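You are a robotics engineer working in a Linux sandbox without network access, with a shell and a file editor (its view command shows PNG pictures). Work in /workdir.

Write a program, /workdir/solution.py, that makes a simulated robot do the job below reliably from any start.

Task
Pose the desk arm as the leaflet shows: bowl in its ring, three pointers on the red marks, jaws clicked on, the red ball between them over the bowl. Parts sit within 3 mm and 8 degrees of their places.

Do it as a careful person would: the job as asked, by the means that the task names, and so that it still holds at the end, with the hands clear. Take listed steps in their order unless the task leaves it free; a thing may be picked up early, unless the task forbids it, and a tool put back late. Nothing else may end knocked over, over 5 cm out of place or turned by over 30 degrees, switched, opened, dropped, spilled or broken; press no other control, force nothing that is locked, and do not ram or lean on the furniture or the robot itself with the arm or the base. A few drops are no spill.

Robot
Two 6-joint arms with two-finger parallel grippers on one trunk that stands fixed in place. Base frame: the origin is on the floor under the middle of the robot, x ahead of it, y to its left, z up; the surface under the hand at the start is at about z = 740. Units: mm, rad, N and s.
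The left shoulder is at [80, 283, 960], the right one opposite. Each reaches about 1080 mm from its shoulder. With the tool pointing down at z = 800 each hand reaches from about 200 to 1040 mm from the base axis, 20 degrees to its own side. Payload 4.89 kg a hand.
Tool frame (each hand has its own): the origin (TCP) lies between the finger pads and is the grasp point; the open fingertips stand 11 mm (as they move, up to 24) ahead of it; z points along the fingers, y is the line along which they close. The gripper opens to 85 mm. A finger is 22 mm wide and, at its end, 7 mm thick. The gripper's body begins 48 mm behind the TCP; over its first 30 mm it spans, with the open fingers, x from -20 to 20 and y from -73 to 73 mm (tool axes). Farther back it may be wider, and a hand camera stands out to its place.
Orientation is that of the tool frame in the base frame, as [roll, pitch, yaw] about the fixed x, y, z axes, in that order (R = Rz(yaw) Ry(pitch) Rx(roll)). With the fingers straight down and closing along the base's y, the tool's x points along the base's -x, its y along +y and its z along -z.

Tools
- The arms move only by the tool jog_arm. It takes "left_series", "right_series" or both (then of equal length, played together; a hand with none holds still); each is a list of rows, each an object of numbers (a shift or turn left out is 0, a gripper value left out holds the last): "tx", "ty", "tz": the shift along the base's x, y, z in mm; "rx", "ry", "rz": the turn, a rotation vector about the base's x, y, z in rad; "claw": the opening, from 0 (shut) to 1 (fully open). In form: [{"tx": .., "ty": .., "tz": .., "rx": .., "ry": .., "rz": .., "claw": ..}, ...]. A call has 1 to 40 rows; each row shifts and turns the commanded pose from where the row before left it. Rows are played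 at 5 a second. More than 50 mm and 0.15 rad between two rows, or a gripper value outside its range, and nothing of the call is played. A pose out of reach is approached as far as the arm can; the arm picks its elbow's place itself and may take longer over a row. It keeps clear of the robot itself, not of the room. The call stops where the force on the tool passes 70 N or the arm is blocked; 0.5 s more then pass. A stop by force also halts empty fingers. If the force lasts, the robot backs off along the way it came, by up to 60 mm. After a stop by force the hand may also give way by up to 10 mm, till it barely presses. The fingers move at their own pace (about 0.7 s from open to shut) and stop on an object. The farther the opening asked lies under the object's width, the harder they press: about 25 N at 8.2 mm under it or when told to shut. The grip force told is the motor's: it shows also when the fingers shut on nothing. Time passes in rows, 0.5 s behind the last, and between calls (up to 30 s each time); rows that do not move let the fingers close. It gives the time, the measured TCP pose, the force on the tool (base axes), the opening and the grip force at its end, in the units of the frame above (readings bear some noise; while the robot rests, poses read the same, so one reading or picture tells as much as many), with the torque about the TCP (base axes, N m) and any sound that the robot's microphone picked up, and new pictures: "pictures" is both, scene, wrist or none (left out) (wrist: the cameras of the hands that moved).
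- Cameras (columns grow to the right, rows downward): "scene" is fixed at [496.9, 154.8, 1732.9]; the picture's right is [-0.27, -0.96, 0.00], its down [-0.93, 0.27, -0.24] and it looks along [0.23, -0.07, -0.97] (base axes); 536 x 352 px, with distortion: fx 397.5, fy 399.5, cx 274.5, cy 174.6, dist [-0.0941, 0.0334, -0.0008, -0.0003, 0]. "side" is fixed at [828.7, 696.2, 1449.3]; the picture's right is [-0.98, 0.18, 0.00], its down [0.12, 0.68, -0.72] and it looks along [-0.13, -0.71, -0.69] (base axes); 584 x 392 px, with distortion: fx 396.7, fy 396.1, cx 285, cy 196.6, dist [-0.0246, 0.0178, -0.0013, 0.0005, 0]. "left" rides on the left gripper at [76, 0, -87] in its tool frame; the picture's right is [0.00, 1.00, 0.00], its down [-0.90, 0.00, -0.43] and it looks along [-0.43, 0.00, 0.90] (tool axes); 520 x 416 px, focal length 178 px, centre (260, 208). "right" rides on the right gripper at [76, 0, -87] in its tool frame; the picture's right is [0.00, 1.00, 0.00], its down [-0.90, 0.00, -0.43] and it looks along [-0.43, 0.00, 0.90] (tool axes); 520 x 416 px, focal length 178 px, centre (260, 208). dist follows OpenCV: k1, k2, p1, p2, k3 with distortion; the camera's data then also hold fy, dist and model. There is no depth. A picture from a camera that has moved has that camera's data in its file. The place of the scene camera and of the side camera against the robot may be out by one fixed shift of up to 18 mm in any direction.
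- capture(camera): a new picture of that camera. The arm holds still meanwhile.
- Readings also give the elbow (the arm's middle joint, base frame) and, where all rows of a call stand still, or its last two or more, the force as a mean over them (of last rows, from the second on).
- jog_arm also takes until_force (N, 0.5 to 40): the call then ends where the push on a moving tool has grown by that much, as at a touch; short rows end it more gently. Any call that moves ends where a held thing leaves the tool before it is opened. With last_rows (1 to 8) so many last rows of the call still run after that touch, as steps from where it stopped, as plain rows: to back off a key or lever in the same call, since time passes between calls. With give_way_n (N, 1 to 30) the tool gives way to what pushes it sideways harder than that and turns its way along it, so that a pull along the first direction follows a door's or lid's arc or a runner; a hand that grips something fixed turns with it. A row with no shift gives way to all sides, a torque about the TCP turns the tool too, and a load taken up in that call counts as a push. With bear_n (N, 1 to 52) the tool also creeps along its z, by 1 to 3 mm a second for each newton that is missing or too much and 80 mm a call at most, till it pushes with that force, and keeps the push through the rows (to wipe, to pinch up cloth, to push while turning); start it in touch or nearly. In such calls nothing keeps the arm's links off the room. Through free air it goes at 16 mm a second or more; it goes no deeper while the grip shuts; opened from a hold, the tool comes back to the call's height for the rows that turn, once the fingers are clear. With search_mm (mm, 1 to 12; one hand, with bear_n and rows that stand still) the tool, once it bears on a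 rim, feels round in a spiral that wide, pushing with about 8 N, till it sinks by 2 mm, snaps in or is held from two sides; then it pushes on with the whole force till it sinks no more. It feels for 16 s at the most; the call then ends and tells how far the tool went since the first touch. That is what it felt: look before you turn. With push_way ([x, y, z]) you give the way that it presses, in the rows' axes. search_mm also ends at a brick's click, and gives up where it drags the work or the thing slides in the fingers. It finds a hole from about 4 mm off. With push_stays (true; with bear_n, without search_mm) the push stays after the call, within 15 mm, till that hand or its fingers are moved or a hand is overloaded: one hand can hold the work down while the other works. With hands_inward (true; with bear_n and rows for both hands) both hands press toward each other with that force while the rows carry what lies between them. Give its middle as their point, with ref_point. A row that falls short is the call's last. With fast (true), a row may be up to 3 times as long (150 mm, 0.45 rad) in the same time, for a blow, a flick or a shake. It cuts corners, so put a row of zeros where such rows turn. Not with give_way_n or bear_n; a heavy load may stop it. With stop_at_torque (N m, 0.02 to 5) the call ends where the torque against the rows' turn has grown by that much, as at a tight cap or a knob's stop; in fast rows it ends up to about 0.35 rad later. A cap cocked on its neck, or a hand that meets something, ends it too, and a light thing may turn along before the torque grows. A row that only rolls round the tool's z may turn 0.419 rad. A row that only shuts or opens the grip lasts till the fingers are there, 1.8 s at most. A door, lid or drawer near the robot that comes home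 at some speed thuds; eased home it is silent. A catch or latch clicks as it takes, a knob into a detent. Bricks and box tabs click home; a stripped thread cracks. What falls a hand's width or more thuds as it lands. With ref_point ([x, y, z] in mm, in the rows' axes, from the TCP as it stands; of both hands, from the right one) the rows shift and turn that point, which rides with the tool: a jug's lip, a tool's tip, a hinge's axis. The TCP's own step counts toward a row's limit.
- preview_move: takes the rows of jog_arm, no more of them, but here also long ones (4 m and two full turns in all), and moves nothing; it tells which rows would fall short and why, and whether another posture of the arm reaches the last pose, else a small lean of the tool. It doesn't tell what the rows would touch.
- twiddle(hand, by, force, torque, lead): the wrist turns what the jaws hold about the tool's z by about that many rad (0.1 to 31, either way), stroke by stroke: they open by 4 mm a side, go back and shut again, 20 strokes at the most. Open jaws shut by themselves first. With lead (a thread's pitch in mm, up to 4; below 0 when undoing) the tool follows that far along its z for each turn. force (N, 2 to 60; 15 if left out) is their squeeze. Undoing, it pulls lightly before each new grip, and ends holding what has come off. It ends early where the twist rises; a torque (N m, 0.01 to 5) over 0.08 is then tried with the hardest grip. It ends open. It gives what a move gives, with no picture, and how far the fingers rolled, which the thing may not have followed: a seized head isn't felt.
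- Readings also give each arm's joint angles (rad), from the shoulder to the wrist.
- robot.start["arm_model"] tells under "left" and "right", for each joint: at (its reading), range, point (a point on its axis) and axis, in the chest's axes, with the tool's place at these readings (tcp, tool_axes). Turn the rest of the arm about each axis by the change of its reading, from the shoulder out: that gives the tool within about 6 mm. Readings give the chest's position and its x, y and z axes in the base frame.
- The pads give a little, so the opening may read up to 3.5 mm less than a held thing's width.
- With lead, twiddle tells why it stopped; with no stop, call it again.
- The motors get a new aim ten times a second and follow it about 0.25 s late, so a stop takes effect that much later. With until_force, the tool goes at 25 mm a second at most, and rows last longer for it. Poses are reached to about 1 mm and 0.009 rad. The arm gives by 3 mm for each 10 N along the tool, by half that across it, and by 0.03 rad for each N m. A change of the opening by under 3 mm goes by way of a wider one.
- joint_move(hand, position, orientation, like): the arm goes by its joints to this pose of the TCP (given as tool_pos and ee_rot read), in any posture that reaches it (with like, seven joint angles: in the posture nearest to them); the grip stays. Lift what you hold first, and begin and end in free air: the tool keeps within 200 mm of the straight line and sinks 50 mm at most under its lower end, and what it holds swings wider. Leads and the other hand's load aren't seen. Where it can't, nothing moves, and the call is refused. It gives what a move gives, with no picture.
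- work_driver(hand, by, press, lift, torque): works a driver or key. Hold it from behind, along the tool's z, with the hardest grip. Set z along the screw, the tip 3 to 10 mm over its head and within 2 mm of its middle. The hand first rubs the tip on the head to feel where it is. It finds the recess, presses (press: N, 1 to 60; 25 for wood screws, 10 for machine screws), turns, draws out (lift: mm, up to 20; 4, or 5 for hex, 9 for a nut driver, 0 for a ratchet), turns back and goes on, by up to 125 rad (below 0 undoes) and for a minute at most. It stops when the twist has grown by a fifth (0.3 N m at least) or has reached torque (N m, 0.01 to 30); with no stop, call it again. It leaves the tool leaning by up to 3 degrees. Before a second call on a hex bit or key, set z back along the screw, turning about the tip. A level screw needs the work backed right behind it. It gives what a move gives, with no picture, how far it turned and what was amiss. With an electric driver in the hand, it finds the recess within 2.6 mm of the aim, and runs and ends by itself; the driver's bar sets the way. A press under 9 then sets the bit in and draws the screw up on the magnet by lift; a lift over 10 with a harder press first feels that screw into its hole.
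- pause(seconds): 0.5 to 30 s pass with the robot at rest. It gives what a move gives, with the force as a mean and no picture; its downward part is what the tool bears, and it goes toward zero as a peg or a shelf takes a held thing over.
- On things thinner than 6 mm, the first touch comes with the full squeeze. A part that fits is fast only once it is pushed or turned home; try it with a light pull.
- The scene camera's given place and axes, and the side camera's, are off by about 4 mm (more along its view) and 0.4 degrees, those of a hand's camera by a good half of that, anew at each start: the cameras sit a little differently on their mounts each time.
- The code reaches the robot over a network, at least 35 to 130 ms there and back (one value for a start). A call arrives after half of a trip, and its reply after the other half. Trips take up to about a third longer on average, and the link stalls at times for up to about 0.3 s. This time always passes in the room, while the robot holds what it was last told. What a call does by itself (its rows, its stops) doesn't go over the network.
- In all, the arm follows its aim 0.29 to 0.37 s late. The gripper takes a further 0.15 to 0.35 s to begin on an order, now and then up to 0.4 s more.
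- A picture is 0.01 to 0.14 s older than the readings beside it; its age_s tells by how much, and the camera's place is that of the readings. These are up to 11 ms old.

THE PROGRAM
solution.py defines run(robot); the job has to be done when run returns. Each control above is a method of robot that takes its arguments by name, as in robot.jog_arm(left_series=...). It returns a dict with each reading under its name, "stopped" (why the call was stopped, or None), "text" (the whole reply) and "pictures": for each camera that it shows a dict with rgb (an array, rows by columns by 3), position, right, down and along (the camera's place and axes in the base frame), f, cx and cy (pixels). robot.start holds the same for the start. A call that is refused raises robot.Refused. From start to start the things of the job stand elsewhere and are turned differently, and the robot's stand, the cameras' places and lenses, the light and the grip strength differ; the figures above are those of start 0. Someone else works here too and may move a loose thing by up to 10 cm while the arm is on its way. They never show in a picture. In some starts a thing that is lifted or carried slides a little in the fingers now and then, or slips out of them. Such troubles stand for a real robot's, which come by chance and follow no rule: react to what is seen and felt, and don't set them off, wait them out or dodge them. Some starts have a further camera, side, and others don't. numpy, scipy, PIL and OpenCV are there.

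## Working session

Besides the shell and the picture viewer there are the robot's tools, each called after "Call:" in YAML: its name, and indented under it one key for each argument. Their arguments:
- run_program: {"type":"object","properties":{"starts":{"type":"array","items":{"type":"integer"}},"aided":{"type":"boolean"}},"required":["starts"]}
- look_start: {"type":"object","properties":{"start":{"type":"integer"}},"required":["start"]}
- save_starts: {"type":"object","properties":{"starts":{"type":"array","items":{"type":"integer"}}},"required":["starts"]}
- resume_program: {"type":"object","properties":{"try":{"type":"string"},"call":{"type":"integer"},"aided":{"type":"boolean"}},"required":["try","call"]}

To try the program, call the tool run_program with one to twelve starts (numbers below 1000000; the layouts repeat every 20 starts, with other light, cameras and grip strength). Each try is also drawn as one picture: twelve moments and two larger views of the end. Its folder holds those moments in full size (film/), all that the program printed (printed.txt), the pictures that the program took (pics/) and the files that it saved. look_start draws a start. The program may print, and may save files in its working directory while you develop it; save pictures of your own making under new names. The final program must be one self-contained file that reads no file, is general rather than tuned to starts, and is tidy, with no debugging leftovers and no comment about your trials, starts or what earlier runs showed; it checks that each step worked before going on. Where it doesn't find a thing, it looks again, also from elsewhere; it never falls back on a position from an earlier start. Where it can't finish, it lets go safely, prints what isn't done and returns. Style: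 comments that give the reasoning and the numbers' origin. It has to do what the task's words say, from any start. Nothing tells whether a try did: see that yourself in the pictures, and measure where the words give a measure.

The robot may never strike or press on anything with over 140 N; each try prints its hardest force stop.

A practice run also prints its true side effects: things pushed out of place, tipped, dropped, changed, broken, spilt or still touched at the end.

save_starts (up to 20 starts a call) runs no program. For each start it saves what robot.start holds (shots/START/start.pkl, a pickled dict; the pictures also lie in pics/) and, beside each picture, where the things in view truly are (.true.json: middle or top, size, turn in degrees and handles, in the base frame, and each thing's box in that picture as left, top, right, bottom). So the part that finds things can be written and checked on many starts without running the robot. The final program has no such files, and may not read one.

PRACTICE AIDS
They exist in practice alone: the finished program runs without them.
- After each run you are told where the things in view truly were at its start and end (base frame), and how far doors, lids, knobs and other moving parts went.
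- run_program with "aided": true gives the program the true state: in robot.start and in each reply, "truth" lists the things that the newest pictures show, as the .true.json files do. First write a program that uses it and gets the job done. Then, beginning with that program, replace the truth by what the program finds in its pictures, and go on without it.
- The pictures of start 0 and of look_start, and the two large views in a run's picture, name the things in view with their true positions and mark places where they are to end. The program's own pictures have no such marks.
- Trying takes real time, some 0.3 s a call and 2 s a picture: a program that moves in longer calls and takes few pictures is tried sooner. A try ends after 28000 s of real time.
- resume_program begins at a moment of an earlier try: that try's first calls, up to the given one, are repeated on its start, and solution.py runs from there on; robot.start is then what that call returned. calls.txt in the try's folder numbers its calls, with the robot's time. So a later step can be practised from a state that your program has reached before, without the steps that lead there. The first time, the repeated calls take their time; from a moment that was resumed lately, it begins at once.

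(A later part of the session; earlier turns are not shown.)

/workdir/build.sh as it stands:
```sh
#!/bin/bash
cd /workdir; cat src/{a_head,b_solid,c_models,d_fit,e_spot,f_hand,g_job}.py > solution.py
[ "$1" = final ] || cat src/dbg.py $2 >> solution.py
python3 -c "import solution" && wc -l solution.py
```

```bash
cd /workdir; sed -n 351,700p src/g_job.py
```

```text
        It goes by the first free one of the detours (lists of points on the board), and rises at its end.
        """
        hand, start = self.hand, self.hand.pose @ self.in_hand
        bottom = apply(start, corners_of(self.held.solids))[:, 2].min() - TABLE
        # It is drawn out along the fingers, the way that was found free for them.
        upward = hand.pose[:3, 2] / hand.pose[2, 2]
        # These heights pass over the ring, the dial, the bowl and the raised desk arm.
        for height, detour in itertools.product((28, 45, 100, 190), detours):
            lifted = shift(*upward * max(height - bottom, 16)) @ start
            points = [apply(self.board, (x, y, 0)) for x, y in detour]
            way = [lifted] + [moved_to(goal, (x, y, lifted[2, 3])) for x, y, _ in points]
            way += [moved_to(goal, (*way[-1][:2, 3], max(goal[2, 3], lifted[2, 3]))), goal]
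            tools = [self.holding_at(pose) for pose in way]
            if self.free(tools, hand.opening, 8) and hand.reaches(*tools):
                return self.carry(*way)
        raise Trouble(f"there is no free way for the {self.held.name}")

    def lower(self, pose, beyond, force, guided=-np.inf):
        """Take the held part down in small steps, till it bears `force`, snaps, or is `beyond` mm under the pose.

        The hand steers over the pose. Below the height `guided` it yields to sideways push instead,
        at the 0.15 mm a newton by which the robot gives; such a push would jam the part on its guide.
        """
        hand, aim = self.hand, self.holding_at(pose)
        if not hand.reaches(aim @ shift(z=-RETREAT)):
            raise Trouble(f"the {self.held.name} has swung so far that the hand could not draw back from it")
        free, self.link.heard = hand.force(), ""
        for _ in range(40):
            miss, push = aim[:3, 3] - hand.pose[:3, 3], hand.reading("force") - free
            touch = push[2] > force - 1 and hand.force()[2] - free[2] > force
            if touch or miss[2] > beyond or "snap" in self.link.heard:
                return
            aside = 0.4 * miss[:2] if -miss[2] > guided else 0.15 * push[:2]
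            if stopped := hand.slide([*aside, -np.clip(-miss[2] / 3, 0.7, 1.5)]):
                raise Trouble(f"the {self.held.name} was not set down: {stopped}")

    def release(self, opening):
        """Open the fingers and draw back along them."""
        hand = self.hand
        if self.held:
            self.held.pose, self.held = hand.pose @ self.in_hand, None
        hand.grip(min(opening, FULL_OPENING))
        hand.play(hand.rows([hand.pose @ shift(z=-RETREAT)], 10))

    def let_go(self):
        """After trouble: put back what the fingers still hold by the way it came, open them and draw away."""
        hand = self.hand
        if self.held and hand.opening > 1.5:
            hand.play(hand.rows([shift(z=10) @ hand.pose] + self.trail[::-1], 20), until_force=3)
        if hand.reading("gripper_force") > 2 or hand.pose[2, 3] < TABLE + 200 or self.held:
            self.release(max(hand.opening + 7, 20))

    def set_aside(self, thing):
        """Put a part that lies tipped or hemmed in on a free spot. Tells whether there was a way to hold it."""
        others = [apply(inverse(self.board), pose[:3, 3])[:2] for _, pose in self.parts(but=thing)]
        # 115 mm from the next part, two jaws can't touch however they are turned.
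        spot = max(SPOTS, key=lambda spot: min([115] + [np.linalg.norm(spot - other) for other in others]))
        point = apply(self.board, (*spot, 0))
        if thing is self.ball:
            hold = self.pick(thing, self.ball_holds(shift(*point + BALL_RADIUS * Z)))
        else:
            rolling, plain = self.jaw_holds(thing, point)
            hold = self.pick(thing, rolling) or self.pick(thing, plain)
        if hold:
            self.bring(shift(z=12) @ hold.goal, [[spot], [STATION, spot]])
            self.lower(hold.goal, 1, 2)
            self.release(hold.width + 10)
        return hold is not None

    @staticmethod
    def jaw_holds(jaw, point):
        """Holds to lay a jaw down at a point: ones that roll a tipped jaw toward upright, and plain ones.

        To roll it, the hand pinches it end to end leaning one way, and lets go leaning the other way.
        That gives 75 degrees; the jaw falls the rest of the quarter turn by itself.
        """
        middle, roll = shift(24, 0, 8), np.degrees(np.arctan2(jaw.pose[2, 1], jaw.pose[2, 2]))
        # The fingers close level; a jaw that leans on something lies flat on their pads afterwards.
        level, quarters = middle @ turn(X, -roll), round(roll / 90)

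        def laid(roll, height):
            # Lying across the robot's front, it leaves the hand room to lean either way.
            across = turn(Z, np.copysign(90, jaw.pose[1, 0]))
            return shift(*point + height * Z) @ across @ turn(X, roll) @ inverse(middle)

        rolling, plain, senses = [], [], {0: (), 1: (-1,), -1: (1,)}.get(quarters, (1, -1))
        for height, lean, sense, yaw in itertools.product((14, 17), (38, 45, 30), senses, (90, -90)):
            # A finger's lower corner stands 11 mm aside of its tip; it is to come just under the jaw's axis.
            side = -sense * np.sign(yaw)
            corner = pinch((0, 0, -2 if quarters % 2 else -6), 68, yaw, side * lean) @ shift(-11 * side)
            rolling.append(Hold(level @ corner, 68, laid(roll + 75 * sense, height)))
        # A plain hold takes the hub, 18 mm wide, or the blade, 6 mm wide, just over the pegs.
        for lean, yaw, (x, z) in itertools.product((0, 15, -15, 28, -28, 40, -40), (180, 0),
                                                   ((-22, -5), (-16, -1), (-9, -1), (14, -0.5))):
            grip = level @ pinch((x, 0, z + abs(lean) / 5), 17, yaw, lean)
            plain.append(Hold(grip, 17, laid(roll, 11 if quarters % 2 else 9), slack=14))
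        return rolling, plain

    def bowl_holds(self, goal):
        """Pinches of the rim, with the fingers along the wall's 15 degree slope.

        They begin on the robot's side or, if the bowl lies tipped, where the rim is highest. Farther down
        a tipped rim the fingers come slantwise, to keep the hand off the table; they then span more of
        the wall's curve, so they take it less deep and stay wider apart.
        """
        bowl = self.bowl
        tipped = angle_between(bowl.pose[:3, 2], Z) > 25
        bowl.pose = bowl.pose @ turn(Z, heading(-bowl.pose[2] if tipped else bowl.pose[0]))
        rim, sides = shift(-63.5, 0, 69) @ turn(Y, -15) @ turn(Z, 90) @ DOWN, (0, 30, -30, 60, -60, 90, -90)
        if not tipped:
            return [Hold(turn(Z, side) @ rim, 4.5, goal) for side in sides]
        return [Hold(turn(Z, side) @ rim @ turn(Y, side / 2) @ shift(z=-abs(side) / 15), 4.5 + abs(side) / 30,
                     goal @ turn(Z, -side)) for side in sides]

    def ball_holds(self, goal):
        """Holds up to 7 mm past the ball's middle. Whichever way it is taken, it arrives with the fingers
        straight down and closing along the goal's x axis."""
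        self.ball.pose = shift(*self.ball.pose[:3, 3])
        takes = [(yaw, lean, 7 - lean / 20) for lean in (0, 15, 30, 45)
                 for yaw in (0, -45, 45, -90, 90, -135, 135, 180)]
        # In or beside the bowl there is only room for a shallow hold that closes along the wall.
        outward = heading(self.ball.pose[:, 3] - self.bowl.pose[:, 3])
        takes += [(outward + side, lean, 4) for lean in (0, 10, -10, 17, -17, 35, -35) for side in (0, 180)]
        arrival = goal @ tool_pose((0, 0, 0), -90)
        return [Hold(take @ shift(z=depth - fingertip(26)), 26, arrival @ inverse(take))
                for yaw, lean, depth in takes for take in [tool_pose((0, 0, 0), yaw, lean)]]


# ---------------------------------------------------------------- the job

class Job(Handling):
    """The leaflet's steps, each as a check and an action."""

    def __init__(self, robot):
        super().__init__(robot)
        self.swung_aside = False   # whether the desk arm was turned away to get at a fallen part
        self.corrections = 0       # how often in a row the pointers were found off their marks

    def bowl_placed(self):
        """Well within the task's 3 mm, and level: on the ring's edge it would lean by more than 3 degrees."""
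        self.find(self.bowl)
        return gap(self.bowl.pose, self.place(self.bowl))[0] < 2.2 and angle_between(self.bowl.pose[:3, 2], Z) < 3

    def move_bowl(self):
        """Carry the bowl round the desk arm to its ring. If the desk arm is in the way, only turn that aside."""
        for hand in (self.right, self.left):
            self.use(hand)
            goal = shift(*self.place(self.bowl)[:3, 3])
            if hold := self.pick(self.bowl, self.bowl_holds(goal)):
                break
        else:
            if self.joints[0] < ASIDE[0] + 5:
                raise Trouble("there is no room to take hold of the bowl")
            self.pose_arm(ASIDE)
            return
        x, y, _ = apply(inverse(self.board), self.bowl.pose[:3, 3])
        # At 140 mm from the turntable's axis the bowl passes the dial with 15 mm to spare.
        front = [(-140, RING[1]), RING[:2]]
        self.bring(shift(z=20) @ hold.goal,
                   [front[1:], [(min(x, -140), y)] + front, [(x, -130), (-140, -130)] + front])
        # The bowl hangs askew from its rim: measure that, set it upright over the ring, and do both once more.
        for height in (10, 3):
            self.check_hold()
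            upright = goal @ turn(Z, heading((self.hand.pose @ self.in_hand)[:, 0]))
            self.carry(shift(z=height) @ upright)
        self.hand.settle(self.holding_at(shift(z=height) @ upright))
        self.lower(upright, 4, 3)
        self.release(20)

    def use_nearer_hand(self):
        """Work with the hand on whose side the forearm's block is."""
        self.use(self.left if apply(self.board, (0, 125, 0))[1] > 0 else self.right)

    def arm_posed(self):
        """The pointers within 1.2 degrees, and the ball's seat within 2 mm; the measure is good to 0.5 mm.
        So small a correction can get lost in the pads' give, so after three tries 2.5 mm will do."""
        if self.measured_by is None:
            self.use_nearer_hand()
            self.measure_joints()
        miss = gap(self.place(self.ball), self.place(self.ball, MARKS))[0]
        posed = np.abs(self.joints - MARKS).max() < 1.2 and miss < (2 if self.corrections < 3 else 2.5)
        self.corrections = 0 if posed else self.corrections + 1
        return posed

    def pose_arm(self, goal=MARKS):
        """Hold the forearm's block and lead it along the joints' arcs, one joint after the other.

        Pinched fore and aft, the block can't swing between the pads. With the jaws on there is no room
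        for that, but a pinch from the sides does for the turntable and for small corrections.
        """
        self.use_nearer_hand()
        self.measure_joints()
        hand = self.hand
        stages = [np.where(done, goal, self.joints) for done in ((0, 1, 0), (0, 1, 1), (1, 1, 1))]
        # The block is 35 mm long, with its middle at 54.1, and 52 mm wide over its straps.
        grips = [(pinch((54.1, -lean / 4, -5.5 + lean / 5), 35, -90, lean), 42, 35) for lean in (0, 12, 24)]
        grips += [(pinch((52, 0, -5 + lean / 8), 52, yaw, lean), 62, 52) for yaw, lean in ((0, 0), (0, 20), (180, 20))]
        for grip, opening, width in grips:
            poses = [forearm(self.board, joints) @ grip for joints in [self.joints] + stages]
            above = poses[0] @ shift(z=-45)
            if (min(self.room(pose, opening) for pose in (above, poses[0])) > 0.3
                    and (way := self.route(above, *poses, poses[-1] @ shift(z=-RETREAT)))):
                break
        else:
            raise Trouble("there is no way to take hold of the forearm")
        hand.grip(opening)
        hand.move(*way)
        hand.settle(above)
        self.measured_by = None
        hand.move(poses[0], step=5, until_force=3)
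        hand.settle(poses[0])
        if abs(hand.grip(0) - width) > 3:
            raise Trouble(f"the fingers shut to {hand.opening:.0f} mm on the forearm")
        # Only the last stage has to be exact; forcing the last degree earlier would just twist the hold.
        for stage, within in zip(stages, (3, 3, 0.35)):
            self.lead(stage, within)
        self.release(opening)

    def lead(self, goal, within):
        """The pads give, so the links lag by a few degrees: look after every 16 and make up for it."""
        hand = self.hand
        for _ in range(9):
            miss = goal - self.joints
            largest = np.abs(miss).max()
            if largest < within:
                return
            hold = inverse(forearm(self.board, self.joints)) @ hand.pose
            shares = np.linspace(0, min(1, 16 / largest), 2 + int(min(largest, 16) / 2))[1:]
            path = self.joints + np.outer(shares, miss)
            hand.move(*(forearm(self.board, joints) @ hold for joints in path), until_force=35)
            self.joints = path[-1]
            self.read_joints([hand.look()])

    def seated(self, thing):
        """Whether a jaw or the ball sits in its place. A jaw must have been heard to snap, too; the ball
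        has no other rest within 4 mm of the pegs' middle."""
        self.use(self.left)
        self.measure_joints()
        put_on = thing in self.riders
        if put_on:
            self.riders.remove(thing)
            thing.pose = self.place(thing)
        self.find(thing)
        distance, angle = gap(thing.pose, self.place(thing))
        sits = distance < 4 if thing is self.ball else put_on and distance < 3 and angle < 6
        if sits:
            self.riders.add(thing)
        return sits

    def put_on(self, thing):
        """Put a jaw or the ball in its place. If it lies so that this can't be done, take one step toward
        it: lay it down elsewhere, or first turn the desk arm away from over it and afterwards back."""
        if self.swung_aside:
            self.find(self.bowl)
            if not self.set_aside(thing):
                raise Trouble(f"there is no room to take hold of the {thing.name}")
            self.swung_aside = False
        elif np.abs(self.joints - MARKS).max() > 3:
            self.pose_arm()
        elif not (self.lay_ball() if thing is self.ball else self.mount_jaw(thing)) and not self.set_aside(thing):
            self.pose_arm(ASIDE)
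            self.swung_aside = True

    def mount_jaw(self, jaw):
        """Pinch the hub's sides and push it down its post till it snaps; that takes 2 to 3 N.
        Tells whether there was a way to hold it."""
        holds = [Hold(pinch((2, 0, 3.5 + abs(lean) / 5), 18, yaw, lean), 18, self.place(jaw))
                 for yaw in (180, 0) for lean in (0, 15, -15, 28, -28)]
        # The wrist reaches 920 mm. If the jaw swings in the fingers, leaning to make up for it takes up to 70.
        holds.sort(key=lambda hold: max(np.linalg.norm(self.hand.arm(hold.goal @ hold.grip)), 850))
        if angle_between(jaw.pose[:3, 2], Z) > 40 or not self.pick(jaw, holds):
            return False
        self.bring(shift(z=22) @ self.place(jaw), [[STATION]])
        self.measured_by = None
        # If it misses the post, measure again; after that try a little to each side.
        for offset in ((0, 0), (0, 0), (0.8, 0), (-0.8, 0), (0, 0.8), (0, -0.8)):
            self.check_hold()
            seat = self.place(jaw) @ shift(*offset)
            self.carry(shift(z=15) @ seat)
            self.lower(seat, 3.5, 3.5, guided=8)
            if "snap" in self.link.heard:
                self.riders.add(jaw)
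                self.release(25)
                return True
            self.hand.move(shift(z=18) @ self.hand.pose, step=3)
            self.read_joints([self.hand.look()])
        raise Trouble(f"the {jaw.name} did not click on")

    def lay_ball(self):
        """Let go just over the pegs, as 3 N would push the desk arm down.
        Tells whether there was a way to hold it."""
        if hold := self.pick(self.ball, self.ball_holds(self.place(self.ball))):
            self.bring(shift(z=25) @ hold.goal, [[STATION]])
            self.check_hold()
            self.measured_by = None
            self.carry(shift(z=6) @ hold.goal)
            self.lower(hold.goal, -1.5, 1.5)
            self.riders.add(self.ball)
            self.release(33)
        return hold is not None

    def steps(self):
        """Each step's name, check and action. Pressing on the desk arm can shift it and setting it right
        can shake the ball, so what was done before is checked again."""
        def mounting(thing):
            return partial(self.seated, thing), partial(self.put_on, thing)

        bowl, pointers = (self.bowl_placed, self.move_bowl), (self.arm_posed, self.pose_arm)
        return [("find the board", self.surveyed, self.survey),
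                ("set the bowl into its ring", *bowl),
                ("turn the pointers to the red marks", *pointers),
                ("click the orange jaw on", *mounting(self.orange)),
                ("click the white jaw on", *mounting(self.white)),
                ("check the pointers with the jaws on", *pointers),
                ("lay the red ball between the jaws", *mounting(self.ball)),
                ("check the bowl", *bowl),
                ("check the pointers with the ball on", *pointers),
                ("check the ball", *mounting(self.ball)),
                ("check the pointers a last time", *pointers)]

    def achieve(self, check, act):
        """Act till the check holds. Each round looks anew, so it also mends what has slipped or been moved."""
        for _ in range(12):
            try:
                if check():
                    return True
                act()
            except Trouble as trouble:
                print("Trouble:", trouble)
                with contextlib.suppress(Trouble):
                    self.let_go()
        return False


def run(robot):
    """Work through the steps; if one can't be done, say what is left and draw the hand away."""
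    job = Job(robot)
    steps = job.steps()
    while steps and job.achieve(*steps[0][1:]):
        del steps[0]
    for name, _, _ in steps:
        print("Not done:", name)
    try:
        job.park()
    except Trouble as trouble:
        print("Not done: draw the hand away;", trouble)
```

```bash
cd /workdir; ./build.sh; cat sm.sh; cat lg.sh; python3 -m pyflakes solution.py 2>&1 | head
```

```text
1471 solution.py
#!/bin/bash
# one line per run: troubles and unusual events
for d in "$@"; do echo "$d $(tail -1 $d/log.txt | cut -d' ' -f1,2) oor=$(grep -c 'out of reach' $d/log.txt) pose=$(grep -c 'STATE pose_arm' $d/log.txt) aside=$(grep -c set_aside $d/log.txt) $(grep -h 'Trouble\|Not done\|thud' $d/log.txt | cut -c1-110 | head -5 | tr '\n' ';')"; done
#!/bin/bash
grep -v "^\[[0-9]* t[0-9]*\]  *\[" $1/log.txt | grep -vE "fit (examine|check_|read_j)|STATE|\] (bring|put_on|check_hold) " | sed -E 's/\| rel [^|]*\|/|/' | uniq | cut -c1-${2:-170}
python3.13: No module named pyflakes
```

Call:
run_program:
  starts: [300,301,302,303,304,305,306,307,308,309,310,311]
  aided: true

```text
start 300: the program ran to its end; ended at 606 s after 363 calls; force stops 0; side effects: none; picture: runs/042_start300/film.png
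truly, at the start (base frame, mm): target bowl middle [839.0, -170.0, 778.0], turned 149.0 degrees; red trial ball middle [865.0, 305.0, 758.0], turned 90.0 degrees; orange jaw middle [722.0, 279.0, 748.0], turned 89.0 degrees; white jaw middle [804.0, 280.0, 748.0], turned 107.0 degrees; arm turntable middle [764.0, -55.0, 794.0], turned to -30.0 degrees (shut -60.0, open 75.0); upper arm link middle [801.0, 9.0, 810.0], turned to -0.0 degrees (shut -5.0, open 100.0); forearm link middle [842.0, 79.0, 809.0], turned to 0.0 degrees (shut -20.0, open 90.0)
truly, at the end (base frame, mm): target bowl middle [714.0, 137.0, 786.0], turned 148.0 degrees; red trial ball middle [713.0, 136.0, 890.0], turned 107.0 degrees; orange jaw middle [701.0, 114.0, 882.0], turned 135.0 degrees; white jaw middle [735.0, 122.0, 882.0], turned 136.0 degrees
truly, parts that move: arm turntable turns from -60 (shut) to 75 (open) degrees: -30 at the start, -30.1 to 15.7 on the way, 15.2 at the end; upper arm link turns from -5 (shut) to 100 (open) degrees: -0 at the start, -0 to 45.6 on the way, 45.5 at the end; forearm link turns from -20 (shut) to 90 (open) degrees: 0 at the start, -1.4 to 45.6 on the way, 45.6 at the end
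[363] real 529 cpu 62 pics 80

start 301: the program ran to its end; ended at 651 s after 429 calls; force stops 0; side effects: none; picture: runs/042_start301/film.png
truly, at the start (base frame, mm): target bowl middle [812.0, -354.0, 778.0], turned 159.0 degrees; red trial ball middle [915.0, 205.0, 758.0], turned 90.0 degrees; orange jaw middle [722.0, 201.0, 748.0], turned 109.0 degrees; white jaw middle [846.0, 198.0, 748.0], turned 137.0 degrees; arm turntable middle [814.0, -155.0, 794.0], turned to -30.0 degrees (shut -60.0, open 75.0); upper arm link middle [851.0, -91.0, 810.0], turned to -0.0 degrees (shut -5.0, open 100.0); forearm link middle [892.0, -21.0, 809.0], turned to 0.0 degrees (shut -20.0, open 90.0); green bus lead middle [803.0, 500.0, 743.0]; green trial ball middle [915.0, 255.0, 758.0], turned 90.0 degrees; yellow trial ball middle [915.0, 155.0, 758.0], turned 90.0 degrees
truly, at the end (base frame, mm): target bowl middle [763.0, 38.0, 786.0], turned 160.0 degrees; red trial ball middle [763.0, 36.0, 890.0], turned 105.0 degrees; orange jaw middle [751.0, 14.0, 882.0], turned 136.0 degrees; white jaw middle [784.0, 22.0, 882.0], turned 135.0 degrees
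truly, parts that move: arm turntable turns from -60 (shut) to 75 (open) degrees: -30 at the start, -30.3 to 15.5 on the way, 15.3 at the end; upper arm link turns from -5 (shut) to 100 (open) degrees: -0 at the start, -0.1 to 45.9 on the way, 45.3 at the end; forearm link turns from -20 (shut) to 90 (open) degrees: 0 at the start, -2.4 to 45.7 on the way, 45.1 at the end
[429] real 603 cpu 74 pics 89

start 302: the program ran to its end; ended at 619 s after 374 calls; force stops 0; side effects: none; picture: runs/042_start302/film.png
truly, at the start (base frame, mm): target bowl middle [745.0, -269.0, 778.0], turned 94.0 degrees; red trial ball middle [915.0, 305.0, 758.0], turned 90.0 degrees; orange jaw middle [637.0, 216.0, 748.0], turned 111.0 degrees; white jaw middle [837.0, 308.0, 748.0], turned 104.0 degrees; green trial ball middle [915.0, 355.0, 758.0], turned 90.0 degrees; arm turntable middle [814.0, -54.0, 794.0], turned to -30.0 degrees (shut -60.0, open 75.0); green bus lead middle [803.0, 601.0, 743.0]; yellow trial ball middle [915.0, 255.0, 758.0], turned 90.0 degrees; upper arm link middle [851.0, 9.0, 810.0], turned to -0.0 degrees (shut -5.0, open 100.0); green bus plug middle [904.0, 574.0, 747.0], turned -90.0 degrees; forearm link middle [892.0, 79.0, 809.0], turned to 0.0 degrees (shut -20.0, open 90.0)
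truly, at the end (base frame, mm): target bowl middle [763.0, 138.0, 786.0], turned 92.0 degrees; red trial ball middle [764.0, 137.0, 889.0], turned 105.0 degrees; orange jaw middle [752.0, 115.0, 882.0], turned 135.0 degrees; white jaw middle [785.0, 123.0, 882.0], turned 135.0 degrees
truly, parts that move: arm turntable turns from -60 (shut) to 75 (open) degrees: -30 at the start, -30.4 to 15.4 on the way, 14.9 at the end; upper arm link turns from -5 (shut) to 100 (open) degrees: -0 at the start, -0 to 45.2 on the way, 45.1 at the end; forearm link turns from -20 (shut) to 90 (open) degrees: 0 at the start, -1.7 to 45.4 on the way, 45.1 at the end
[374] real 573 cpu 66 pics 79

start 303: the program ran to its end; ended at 581 s after 334 calls; force stops 0; side effects: none; picture: runs/042_start303/film.png
truly, at the start (base frame, mm): target bowl middle [841.0, -268.0, 778.0], turned 21.0 degrees; red trial ball middle [865.0, 255.0, 758.0], turned 90.0 degrees; orange jaw middle [605.0, 205.0, 748.0], turned 143.0 degrees; white jaw middle [791.0, 236.0, 748.0], turned -108.0 degrees; green bus lead middle [753.0, 550.0, 743.0]; green trial ball middle [865.0, 305.0, 758.0], turned 90.0 degrees; green bus plug middle [854.0, 524.0, 747.0], turned -90.0 degrees; arm turntable middle [764.0, -105.0, 794.0], turned to -30.0 degrees (shut -60.0, open 75.0); green bus plug middle [854.0, 576.0, 747.0], turned -90.0 degrees; yellow trial ball middle [865.0, 205.0, 758.0], turned 90.0 degrees; white bus lead middle [753.0, 680.0, 743.0]; upper arm link middle [801.0, -41.0, 810.0], turned to -0.0 degrees (shut -5.0, open 100.0); white bus plug middle [854.0, 654.0, 747.0], turned -90.0 degrees; white bus plug middle [854.0, 706.0, 747.0], turned -90.0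 degrees; forearm link middle [842.0, 29.0, 809.0], turned to 0.0 degrees (shut -20.0, open 90.0)
truly, at the end (base frame, mm): target bowl middle [714.0, 88.0, 786.0], turned 21.0 degrees; red trial ball middle [713.0, 87.0, 889.0], turned 105.0 degrees; orange jaw middle [701.0, 65.0, 881.0], turned 135.0 degrees; white jaw middle [735.0, 73.0, 881.0], turned 135.0 degrees
truly, parts that move: arm turntable turns from -60 (shut) to 75 (open) degrees: -30 at the start, -30.2 to 16.2 on the way, 15.1 at the end; upper arm link turns from -5 (shut) to 100 (open) degrees: -0 at the start, -0.1 to 44.6 on the way, 44.6 at the end; forearm link turns from -20 (shut) to 90 (open) degrees: 0 at the start, -1.5 to 44.7 on the way, 44.6 at the end
[334] real 533 cpu 55 pics 71

start 304: the program ran to its end; ended at 783 s after 462 calls; force stops 0; side effects: none; picture: runs/042_start304/film.png
truly, at the start (base frame, mm): target bowl middle [687.0, -308.0, 778.0], turned 62.0 degrees; red trial ball middle [815.0, 205.0, 758.0], turned 90.0 degrees; orange jaw middle [634.0, 174.0, 748.0], turned 106.0 degrees; white jaw middle [744.0, 190.0, 748.0], turned 126.0 degrees; green trial ball middle [815.0, 255.0, 758.0], turned 90.0 degrees; green bus lead middle [703.0, 500.0, 743.0]; arm turntable middle [714.0, -155.0, 794.0], turned to -30.0 degrees (shut -60.0, open 75.0); yellow trial ball middle [815.0, 155.0, 758.0], turned 90.0 degrees; green bus plug middle [804.0, 474.0, 747.0], turned -90.0 degrees; upper arm link middle [751.0, -91.0, 810.0], turned to -0.0 degrees (shut -5.0, open 100.0); green bus plug middle [804.0, 526.0, 747.0], turned -90.0 degrees; forearm link middle [792.0, -21.0, 809.0], turned to 0.0 degrees (shut -20.0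, open 90.0); white bus lead middle [703.0, 630.0, 743.0]; white bus plug middle [804.0, 604.0, 747.0], turned -90.0 degrees; leaflet middle [1003.0, 159.0, 873.0], turned -83.0 degrees
truly, at the end (base frame, mm): target bowl middle [664.0, 38.0, 786.0], turned 64.0 degrees; red trial ball middle [665.0, 37.0, 888.0], turned 103.0 degrees; orange jaw middle [653.0, 15.0, 881.0], turned 134.0 degrees; white jaw middle [686.0, 23.0, 881.0], turned 135.0 degrees
truly, parts that move: arm turntable turns from -60 (shut) to 75 (open) degrees: -30 at the start, -30.4 to 15.6 on the way, 14.7 at the end; upper arm link turns from -5 (shut) to 100 (open) degrees: -0 at the start, -0.1 to 46 on the way, 45.1 at the end; forearm link turns from -20 (shut) to 90 (open) degrees: 0 at the start, -1.4 to 45.8 on the way, 45.7 at the end
[462] real 718 cpu 96 pics 108

start 305: the program ran to its end; ended at 622 s after 366 calls; force stops 0; side effects: none; picture: runs/042_start305/film.png
truly, at the start (base frame, mm): target bowl middle [657.0, -248.0, 778.0], turned 80.0 degrees; red trial ball middle [765.0, 305.0, 758.0], turned 90.0 degrees; orange jaw middle [604.0, 312.0, 748.0], turned 111.0 degrees; white jaw middle [683.0, 260.0, 748.0], turned 122.0 degrees; arm turntable middle [664.0, -55.0, 794.0], turned to -30.0 degrees (shut -60.0, open 75.0); green trial ball middle [765.0, 355.0, 758.0], turned 90.0 degrees; upper arm link middle [701.0, 9.0, 810.0], turned to -0.0 degrees (shut -5.0, open 100.0); yellow trial ball middle [765.0, 255.0, 758.0], turned 90.0 degrees; green bus lead middle [653.0, 600.0, 743.0]; forearm link middle [742.0, 79.0, 809.0], turned to 0.0 degrees (shut -20.0, open 90.0); green bus plug middle [754.0, 574.0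, 747.0], turned -90.0 degrees; green bus plug middle [754.0, 626.0, 747.0], turned -90.0 degrees; leaflet middle [959.0, 239.0, 873.0], turned -88.0 degrees
truly, at the end (base frame, mm): target bowl middle [613.0, 138.0, 786.0], turned 82.0 degrees; red trial ball middle [614.0, 137.0, 890.0], turned 105.0 degrees; orange jaw middle [602.0, 114.0, 882.0], turned 135.0 degrees; white jaw middle [636.0, 122.0, 882.0], turned 135.0 degrees; green bus lead middle [653.0, 600.0, 743.0]
truly, parts that move: arm turntable turns from -60 (shut) to 75 (open) degrees: -30 at the start, -30.2 to 15.3 on the way, 14.9 at the end; upper arm link turns from -5 (shut) to 100 (open) degrees: -0 at the start, -0 to 45.3 on the way, 45.3 at the end; forearm link turns from -20 (shut) to 90 (open) degrees: 0 at the start, -2 to 45.5 on the way, 45.2 at the end
[366] real 561 cpu 65 pics 76

start 306: the program ran to its end; ended at 632 s after 403 calls; force stops 0; side effects: none; picture: runs/042_start306/film.png
truly, at the start (base frame, mm): target bowl middle [677.0, -369.0, 778.0], turned 133.0 degrees; red trial ball middle [815.0, 155.0, 758.0], turned 90.0 degrees; orange jaw middle [610.0, 125.0, 748.0], turned 126.0 degrees; white jaw middle [709.0, 144.0, 748.0], turned 115.0 degrees; arm turntable middle [714.0, -205.0, 794.0], turned to -30.0 degrees (shut -60.0, open 75.0); upper arm link middle [751.0, -141.0, 810.0], turned to -0.0 degrees (shut -5.0, open 100.0); green trial ball middle [815.0, 205.0, 758.0], turned 90.0 degrees; green bus lead middle [703.0, 450.0, 743.0]; forearm link middle [792.0, -71.0, 809.0], turned to 0.0 degrees (shut -20.0, open 90.0); yellow trial ball middle [815.0, 105.0, 758.0], turned 90.0 degrees; green bus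 plug middle [804.0, 424.0, 747.0], turned -90.0 degrees; green bus plug middle [804.0, 476.0, 747.0], turned -90.0 degrees
truly, at the end (base frame, mm): target bowl middle [664.0, -13.0, 786.0], turned 136.0 degrees; red trial ball middle [663.0, -13.0, 888.0], turned 104.0 degrees; orange jaw middle [651.0, -35.0, 881.0], turned 136.0 degrees; white jaw middle [685.0, -27.0, 881.0], turned 136.0 degrees
truly, parts that move: arm turntable turns from -60 (shut) to 75 (open) degrees: -30 at the start, -30.1 to 15.2 on the way, 15 at the end; upper arm link turns from -5 (shut) to 100 (open) degrees: -0 at the start, -0.1 to 45.5 on the way, 44.9 at the end; forearm link turns from -20 (shut) to 90 (open) degrees: 0 at the start, -2 to 46.4 on the way, 45.3 at the end
[53] Trouble: the bowl is no longer where it was seen
[403] real 581 cpu 73 pics 92

start 307: the program ran to its end; ended at 599 s after 338 calls; force stops 0; side effects: none; picture: runs/042_start307/film.png
truly, at the start (base frame, mm): target bowl middle [720.0, -208.0, 778.0], turned 168.0 degrees; red trial ball middle [765.0, 355.0, 758.0], turned 90.0 degrees; orange jaw middle [536.0, 304.0, 748.0], turned 122.0 degrees; white jaw middle [655.0, 357.0, 748.0], turned 112.0 degrees; arm turntable middle [664.0, -5.0, 794.0], turned to -30.0 degrees (shut -60.0, open 75.0); upper arm link middle [701.0, 59.0, 810.0], turned to -0.0 degrees (shut -5.0, open 100.0); forearm link middle [742.0, 129.0, 809.0], turned to 0.0 degrees (shut -20.0, open 90.0); green trial ball middle [765.0, 405.0, 758.0], turned 90.0 degrees; green bus lead middle [653.0, 650.0, 743.0]; green bus plug middle [754.0, 624.0, 747.0], turned -90.0 degrees; yellow trial ball middle [765.0, 305.0,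 758.0], turned 90.0 degrees; green bus plug middle [754.0, 676.0, 747.0], turned -90.0 degrees; white bus plug middle [754.0, 754.0, 747.0], turned -90.0 degrees
truly, at the end (base frame, mm): target bowl middle [613.0, 187.0, 786.0], turned 167.0 degrees; red trial ball middle [614.0, 187.0, 889.0], turned 107.0 degrees; orange jaw middle [602.0, 165.0, 881.0], turned 135.0 degrees; white jaw middle [636.0, 173.0, 881.0], turned 135.0 degrees; green bus lead middle [653.0, 650.0, 743.0]
truly, parts that move: arm turntable turns from -60 (shut) to 75 (open) degrees: -30 at the start, -30.2 to 15.1 on the way, 14.8 at the end; upper arm link turns from -5 (shut) to 100 (open) degrees: -0 at the start, -0.1 to 45 on the way, 45 at the end; forearm link turns from -20 (shut) to 90 (open) degrees: 0 at the start, -1.1 to 45.7 on the way, 45.3 at the end
[338] real 527 cpu 59 pics 74

start 308: the program ran to its end; ended at 538 s after 351 calls; force stops 0; side effects: none; picture: runs/042_start308/film.png
truly, at the start (base frame, mm): target bowl middle [948.0, -307.0, 778.0], turned -84.0 degrees; red trial ball middle [915.0, 305.0, 758.0], turned 90.0 degrees; orange jaw middle [696.0, 262.0, 748.0], turned 137.0 degrees; white jaw middle [806.0, 295.0, 748.0], turned 121.0 degrees; arm turntable middle [814.0, -55.0, 794.0], turned to -30.0 degrees (shut -60.0, open 75.0); upper arm link middle [851.0, 9.0, 810.0], turned to -0.0 degrees (shut -5.0, open 100.0); forearm link middle [892.0, 79.0, 809.0], turned to 0.0 degrees (shut -20.0, open 90.0)
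truly, at the end (base frame, mm): target bowl middle [764.0, 138.0, 786.0], turned -84.0 degrees; red trial ball middle [765.0, 137.0, 890.0], turned 103.0 degrees; orange jaw middle [752.0, 115.0, 882.0], turned 134.0 degrees; white jaw middle [786.0, 123.0, 882.0], turned 134.0 degrees
truly, parts that move: arm turntable turns from -60 (shut) to 75 (open) degrees: -30 at the start, -30.2 to 15.6 on the way, 14.8 at the end; upper arm link turns from -5 (shut) to 100 (open) degrees: -0 at the start, -0 to 45 on the way, 44.9 at the end; forearm link turns from -20 (shut) to 90 (open) degrees: 0 at the start, -1.3 to 44.9 on the way, 44.7 at the end
[351] real 520 cpu 61 pics 74

start 309: the program ran to its end; ended at 553 s after 335 calls; force stops 0; side effects: none; picture: runs/042_start309/film.png
truly, at the start (base frame, mm): target bowl middle [718.0, -199.0, 778.0], turned -103.0 degrees; red trial ball middle [815.0, 355.0, 758.0], turned 90.0 degrees; orange jaw middle [659.0, 362.0, 748.0], turned 105.0 degrees; white jaw middle [743.0, 327.0, 748.0], turned 108.0 degrees; arm turntable middle [714.0, -5.0, 794.0], turned to -30.0 degrees (shut -60.0, open 75.0); upper arm link middle [751.0, 59.0, 810.0], turned to -0.0 degrees (shut -5.0, open 100.0); forearm link middle [792.0, 129.0, 809.0], turned to 0.0 degrees (shut -20.0, open 90.0); green bus lead middle [703.0, 650.0, 743.0]; green trial ball middle [815.0, 405.0, 758.0], turned 90.0 degrees; green bus plug middle [804.0, 624.0, 747.0], turned -90.0 degrees; yellow trial ball middle [815.0, 305.0, 758.0], turned 90.0 degrees; green bus plug middle [804.0, 676.0, 747.0], turned -90.0 degrees; white bus lead middle [703.0, 780.0, 743.0]; white bus plug middle [804.0, 754.0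, 747.0], turned -90.0 degrees
truly, at the end (base frame, mm): target bowl middle [665.0, 188.0, 786.0], turned -102.0 degrees; red trial ball middle [664.0, 187.0, 890.0], turned 105.0 degrees; orange jaw middle [651.0, 165.0, 882.0], turned 135.0 degrees; white jaw middle [685.0, 173.0, 882.0], turned 135.0 degrees
truly, parts that move: arm turntable turns from -60 (shut) to 75 (open) degrees: -30 at the start, -30.2 to 15.3 on the way, 15 at the end; upper arm link turns from -5 (shut) to 100 (open) degrees: -0 at the start, -0 to 44.9 on the way, 44.9 at the end; forearm link turns from -20 (shut) to 90 (open) degrees: 0 at the start, -1.3 to 44.6 on the way, 44.5 at the end
[335] real 506 cpu 59 pics 74

start 310: the program ran to its end; ended at 559 s after 327 calls; force stops 0; side effects: none; picture: runs/042_start310/film.png
truly, at the start (base frame, mm): target bowl middle [745.0, -301.0, 778.0], turned 122.0 degrees; red trial ball middle [815.0, 255.0, 758.0], turned 90.0 degrees; orange jaw middle [611.0, 232.0, 748.0], turned 106.0 degrees; white jaw middle [723.0, 261.0, 748.0], turned 112.0 degrees; arm turntable middle [714.0, -105.0, 794.0], turned to -30.0 degrees (shut -60.0, open 75.0); upper arm link middle [751.0, -41.0, 810.0], turned to -0.0 degrees (shut -5.0, open 100.0); forearm link middle [792.0, 29.0, 809.0], turned to 0.0 degrees (shut -20.0, open 90.0); green bus lead middle [703.0, 550.0, 743.0]; green trial ball middle [815.0, 305.0, 758.0], turned 90.0 degrees
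truly, at the end (base frame, mm): target bowl middle [664.0, 88.0, 786.0], turned 122.0 degrees; red trial ball middle [663.0, 87.0, 889.0], turned 105.0 degrees; orange jaw middle [651.0, 64.0, 882.0], turned 136.0 degrees; white jaw middle [685.0, 73.0, 882.0], turned 135.0 degrees
truly, parts that move: arm turntable turns from -60 (shut) to 75 (open) degrees: -30 at the start, -30.5 to 15.3 on the way, 15.2 at the end; upper arm link turns from -5 (shut) to 100 (open) degrees: -0 at the start, -0 to 45.2 on the way, 45.2 at the end; forearm link turns from -20 (shut) to 90 (open) degrees: 0 at the start, -1.5 to 45.4 on the way, 45.3 at the end
[327] real 524 cpu 60 pics 73

start 311: the program ran to its end; ended at 517 s after 355 calls; force stops 0; side effects: none; picture: runs/042_start311/film.png
truly, at the start (base frame, mm): target bowl middle [820.0, -425.0, 778.0], turned -81.0 degrees; red trial ball middle [915.0, 155.0, 758.0], turned 90.0 degrees; orange jaw middle [652.0, 40.0, 748.0], turned 115.0 degrees; white jaw middle [765.0, 137.0, 748.0], turned 110.0 degrees; arm turntable middle [814.0, -204.0, 794.0], turned to -30.0 degrees (shut -60.0, open 75.0); green trial ball middle [915.0, 205.0, 758.0], turned 90.0 degrees; yellow trial ball middle [915.0, 105.0, 758.0], turned 90.0 degrees; upper arm link middle [851.0, -141.0, 810.0], turned to -0.0 degrees (shut -5.0, open 100.0); forearm link middle [892.0, -71.0, 809.0], turned to 0.0 degrees (shut -20.0, open 90.0); green bus lead middle [803.0, 451.0, 743.0]; green bus plug middle [904.0, 424.0, 747.0], turned -90.0 degrees; leaflet middle [1081.0, 78.0, 873.0], turned -90.0 degrees
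truly, at the end (base frame, mm): target bowl middle [764.0, -12.0, 786.0], turned -80.0 degrees; red trial ball middle [764.0, -12.0, 888.0], turned 105.0 degrees; orange jaw middle [751.0, -35.0, 881.0], turned 135.0 degrees; white jaw middle [785.0, -26.0, 881.0], turned 134.0 degrees
truly, parts that move: arm turntable turns from -60 (shut) to 75 (open) degrees: -30 at the start, -30.3 to 15.3 on the way, 15 at the end; upper arm link turns from -5 (shut) to 100 (open) degrees: -0 at the start, -0.1 to 45.1 on the way, 44.5 at the end; forearm link turns from -20 (shut) to 90 (open) degrees: 0 at the start, -1.8 to 45 on the way, 44.7 at the end
[355] real 516 cpu 63 pics 74
```

```bash
cd /workdir; ./sm.sh runs/042_*
```

```text
runs/042_start300 [363 t606] oor=0 pose=3 aside=0 
runs/042_start301 [429 t651] oor=0 pose=3 aside=0 
runs/042_start302 [374 t619] oor=0 pose=3 aside=0 
runs/042_start303 [334 t580] oor=0 pose=2 aside=0 
runs/042_start304 [462 t783] oor=0 pose=5 aside=0 
runs/042_start305 [366 t622] oor=0 pose=3 aside=0 
runs/042_start306 [403 t632] oor=0 pose=2 aside=0 [53 t93] Trouble: the bowl is no longer where it was seen;
runs/042_start307 [338 t599] oor=0 pose=2 aside=0 
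runs/042_start308 [351 t538] oor=0 pose=2 aside=0 
runs/042_start309 [335 t553] oor=0 pose=2 aside=0 
runs/042_start310 [327 t559] oor=0 pose=2 aside=0 
runs/042_start311 [355 t517] oor=0 pose=1 aside=0 
```

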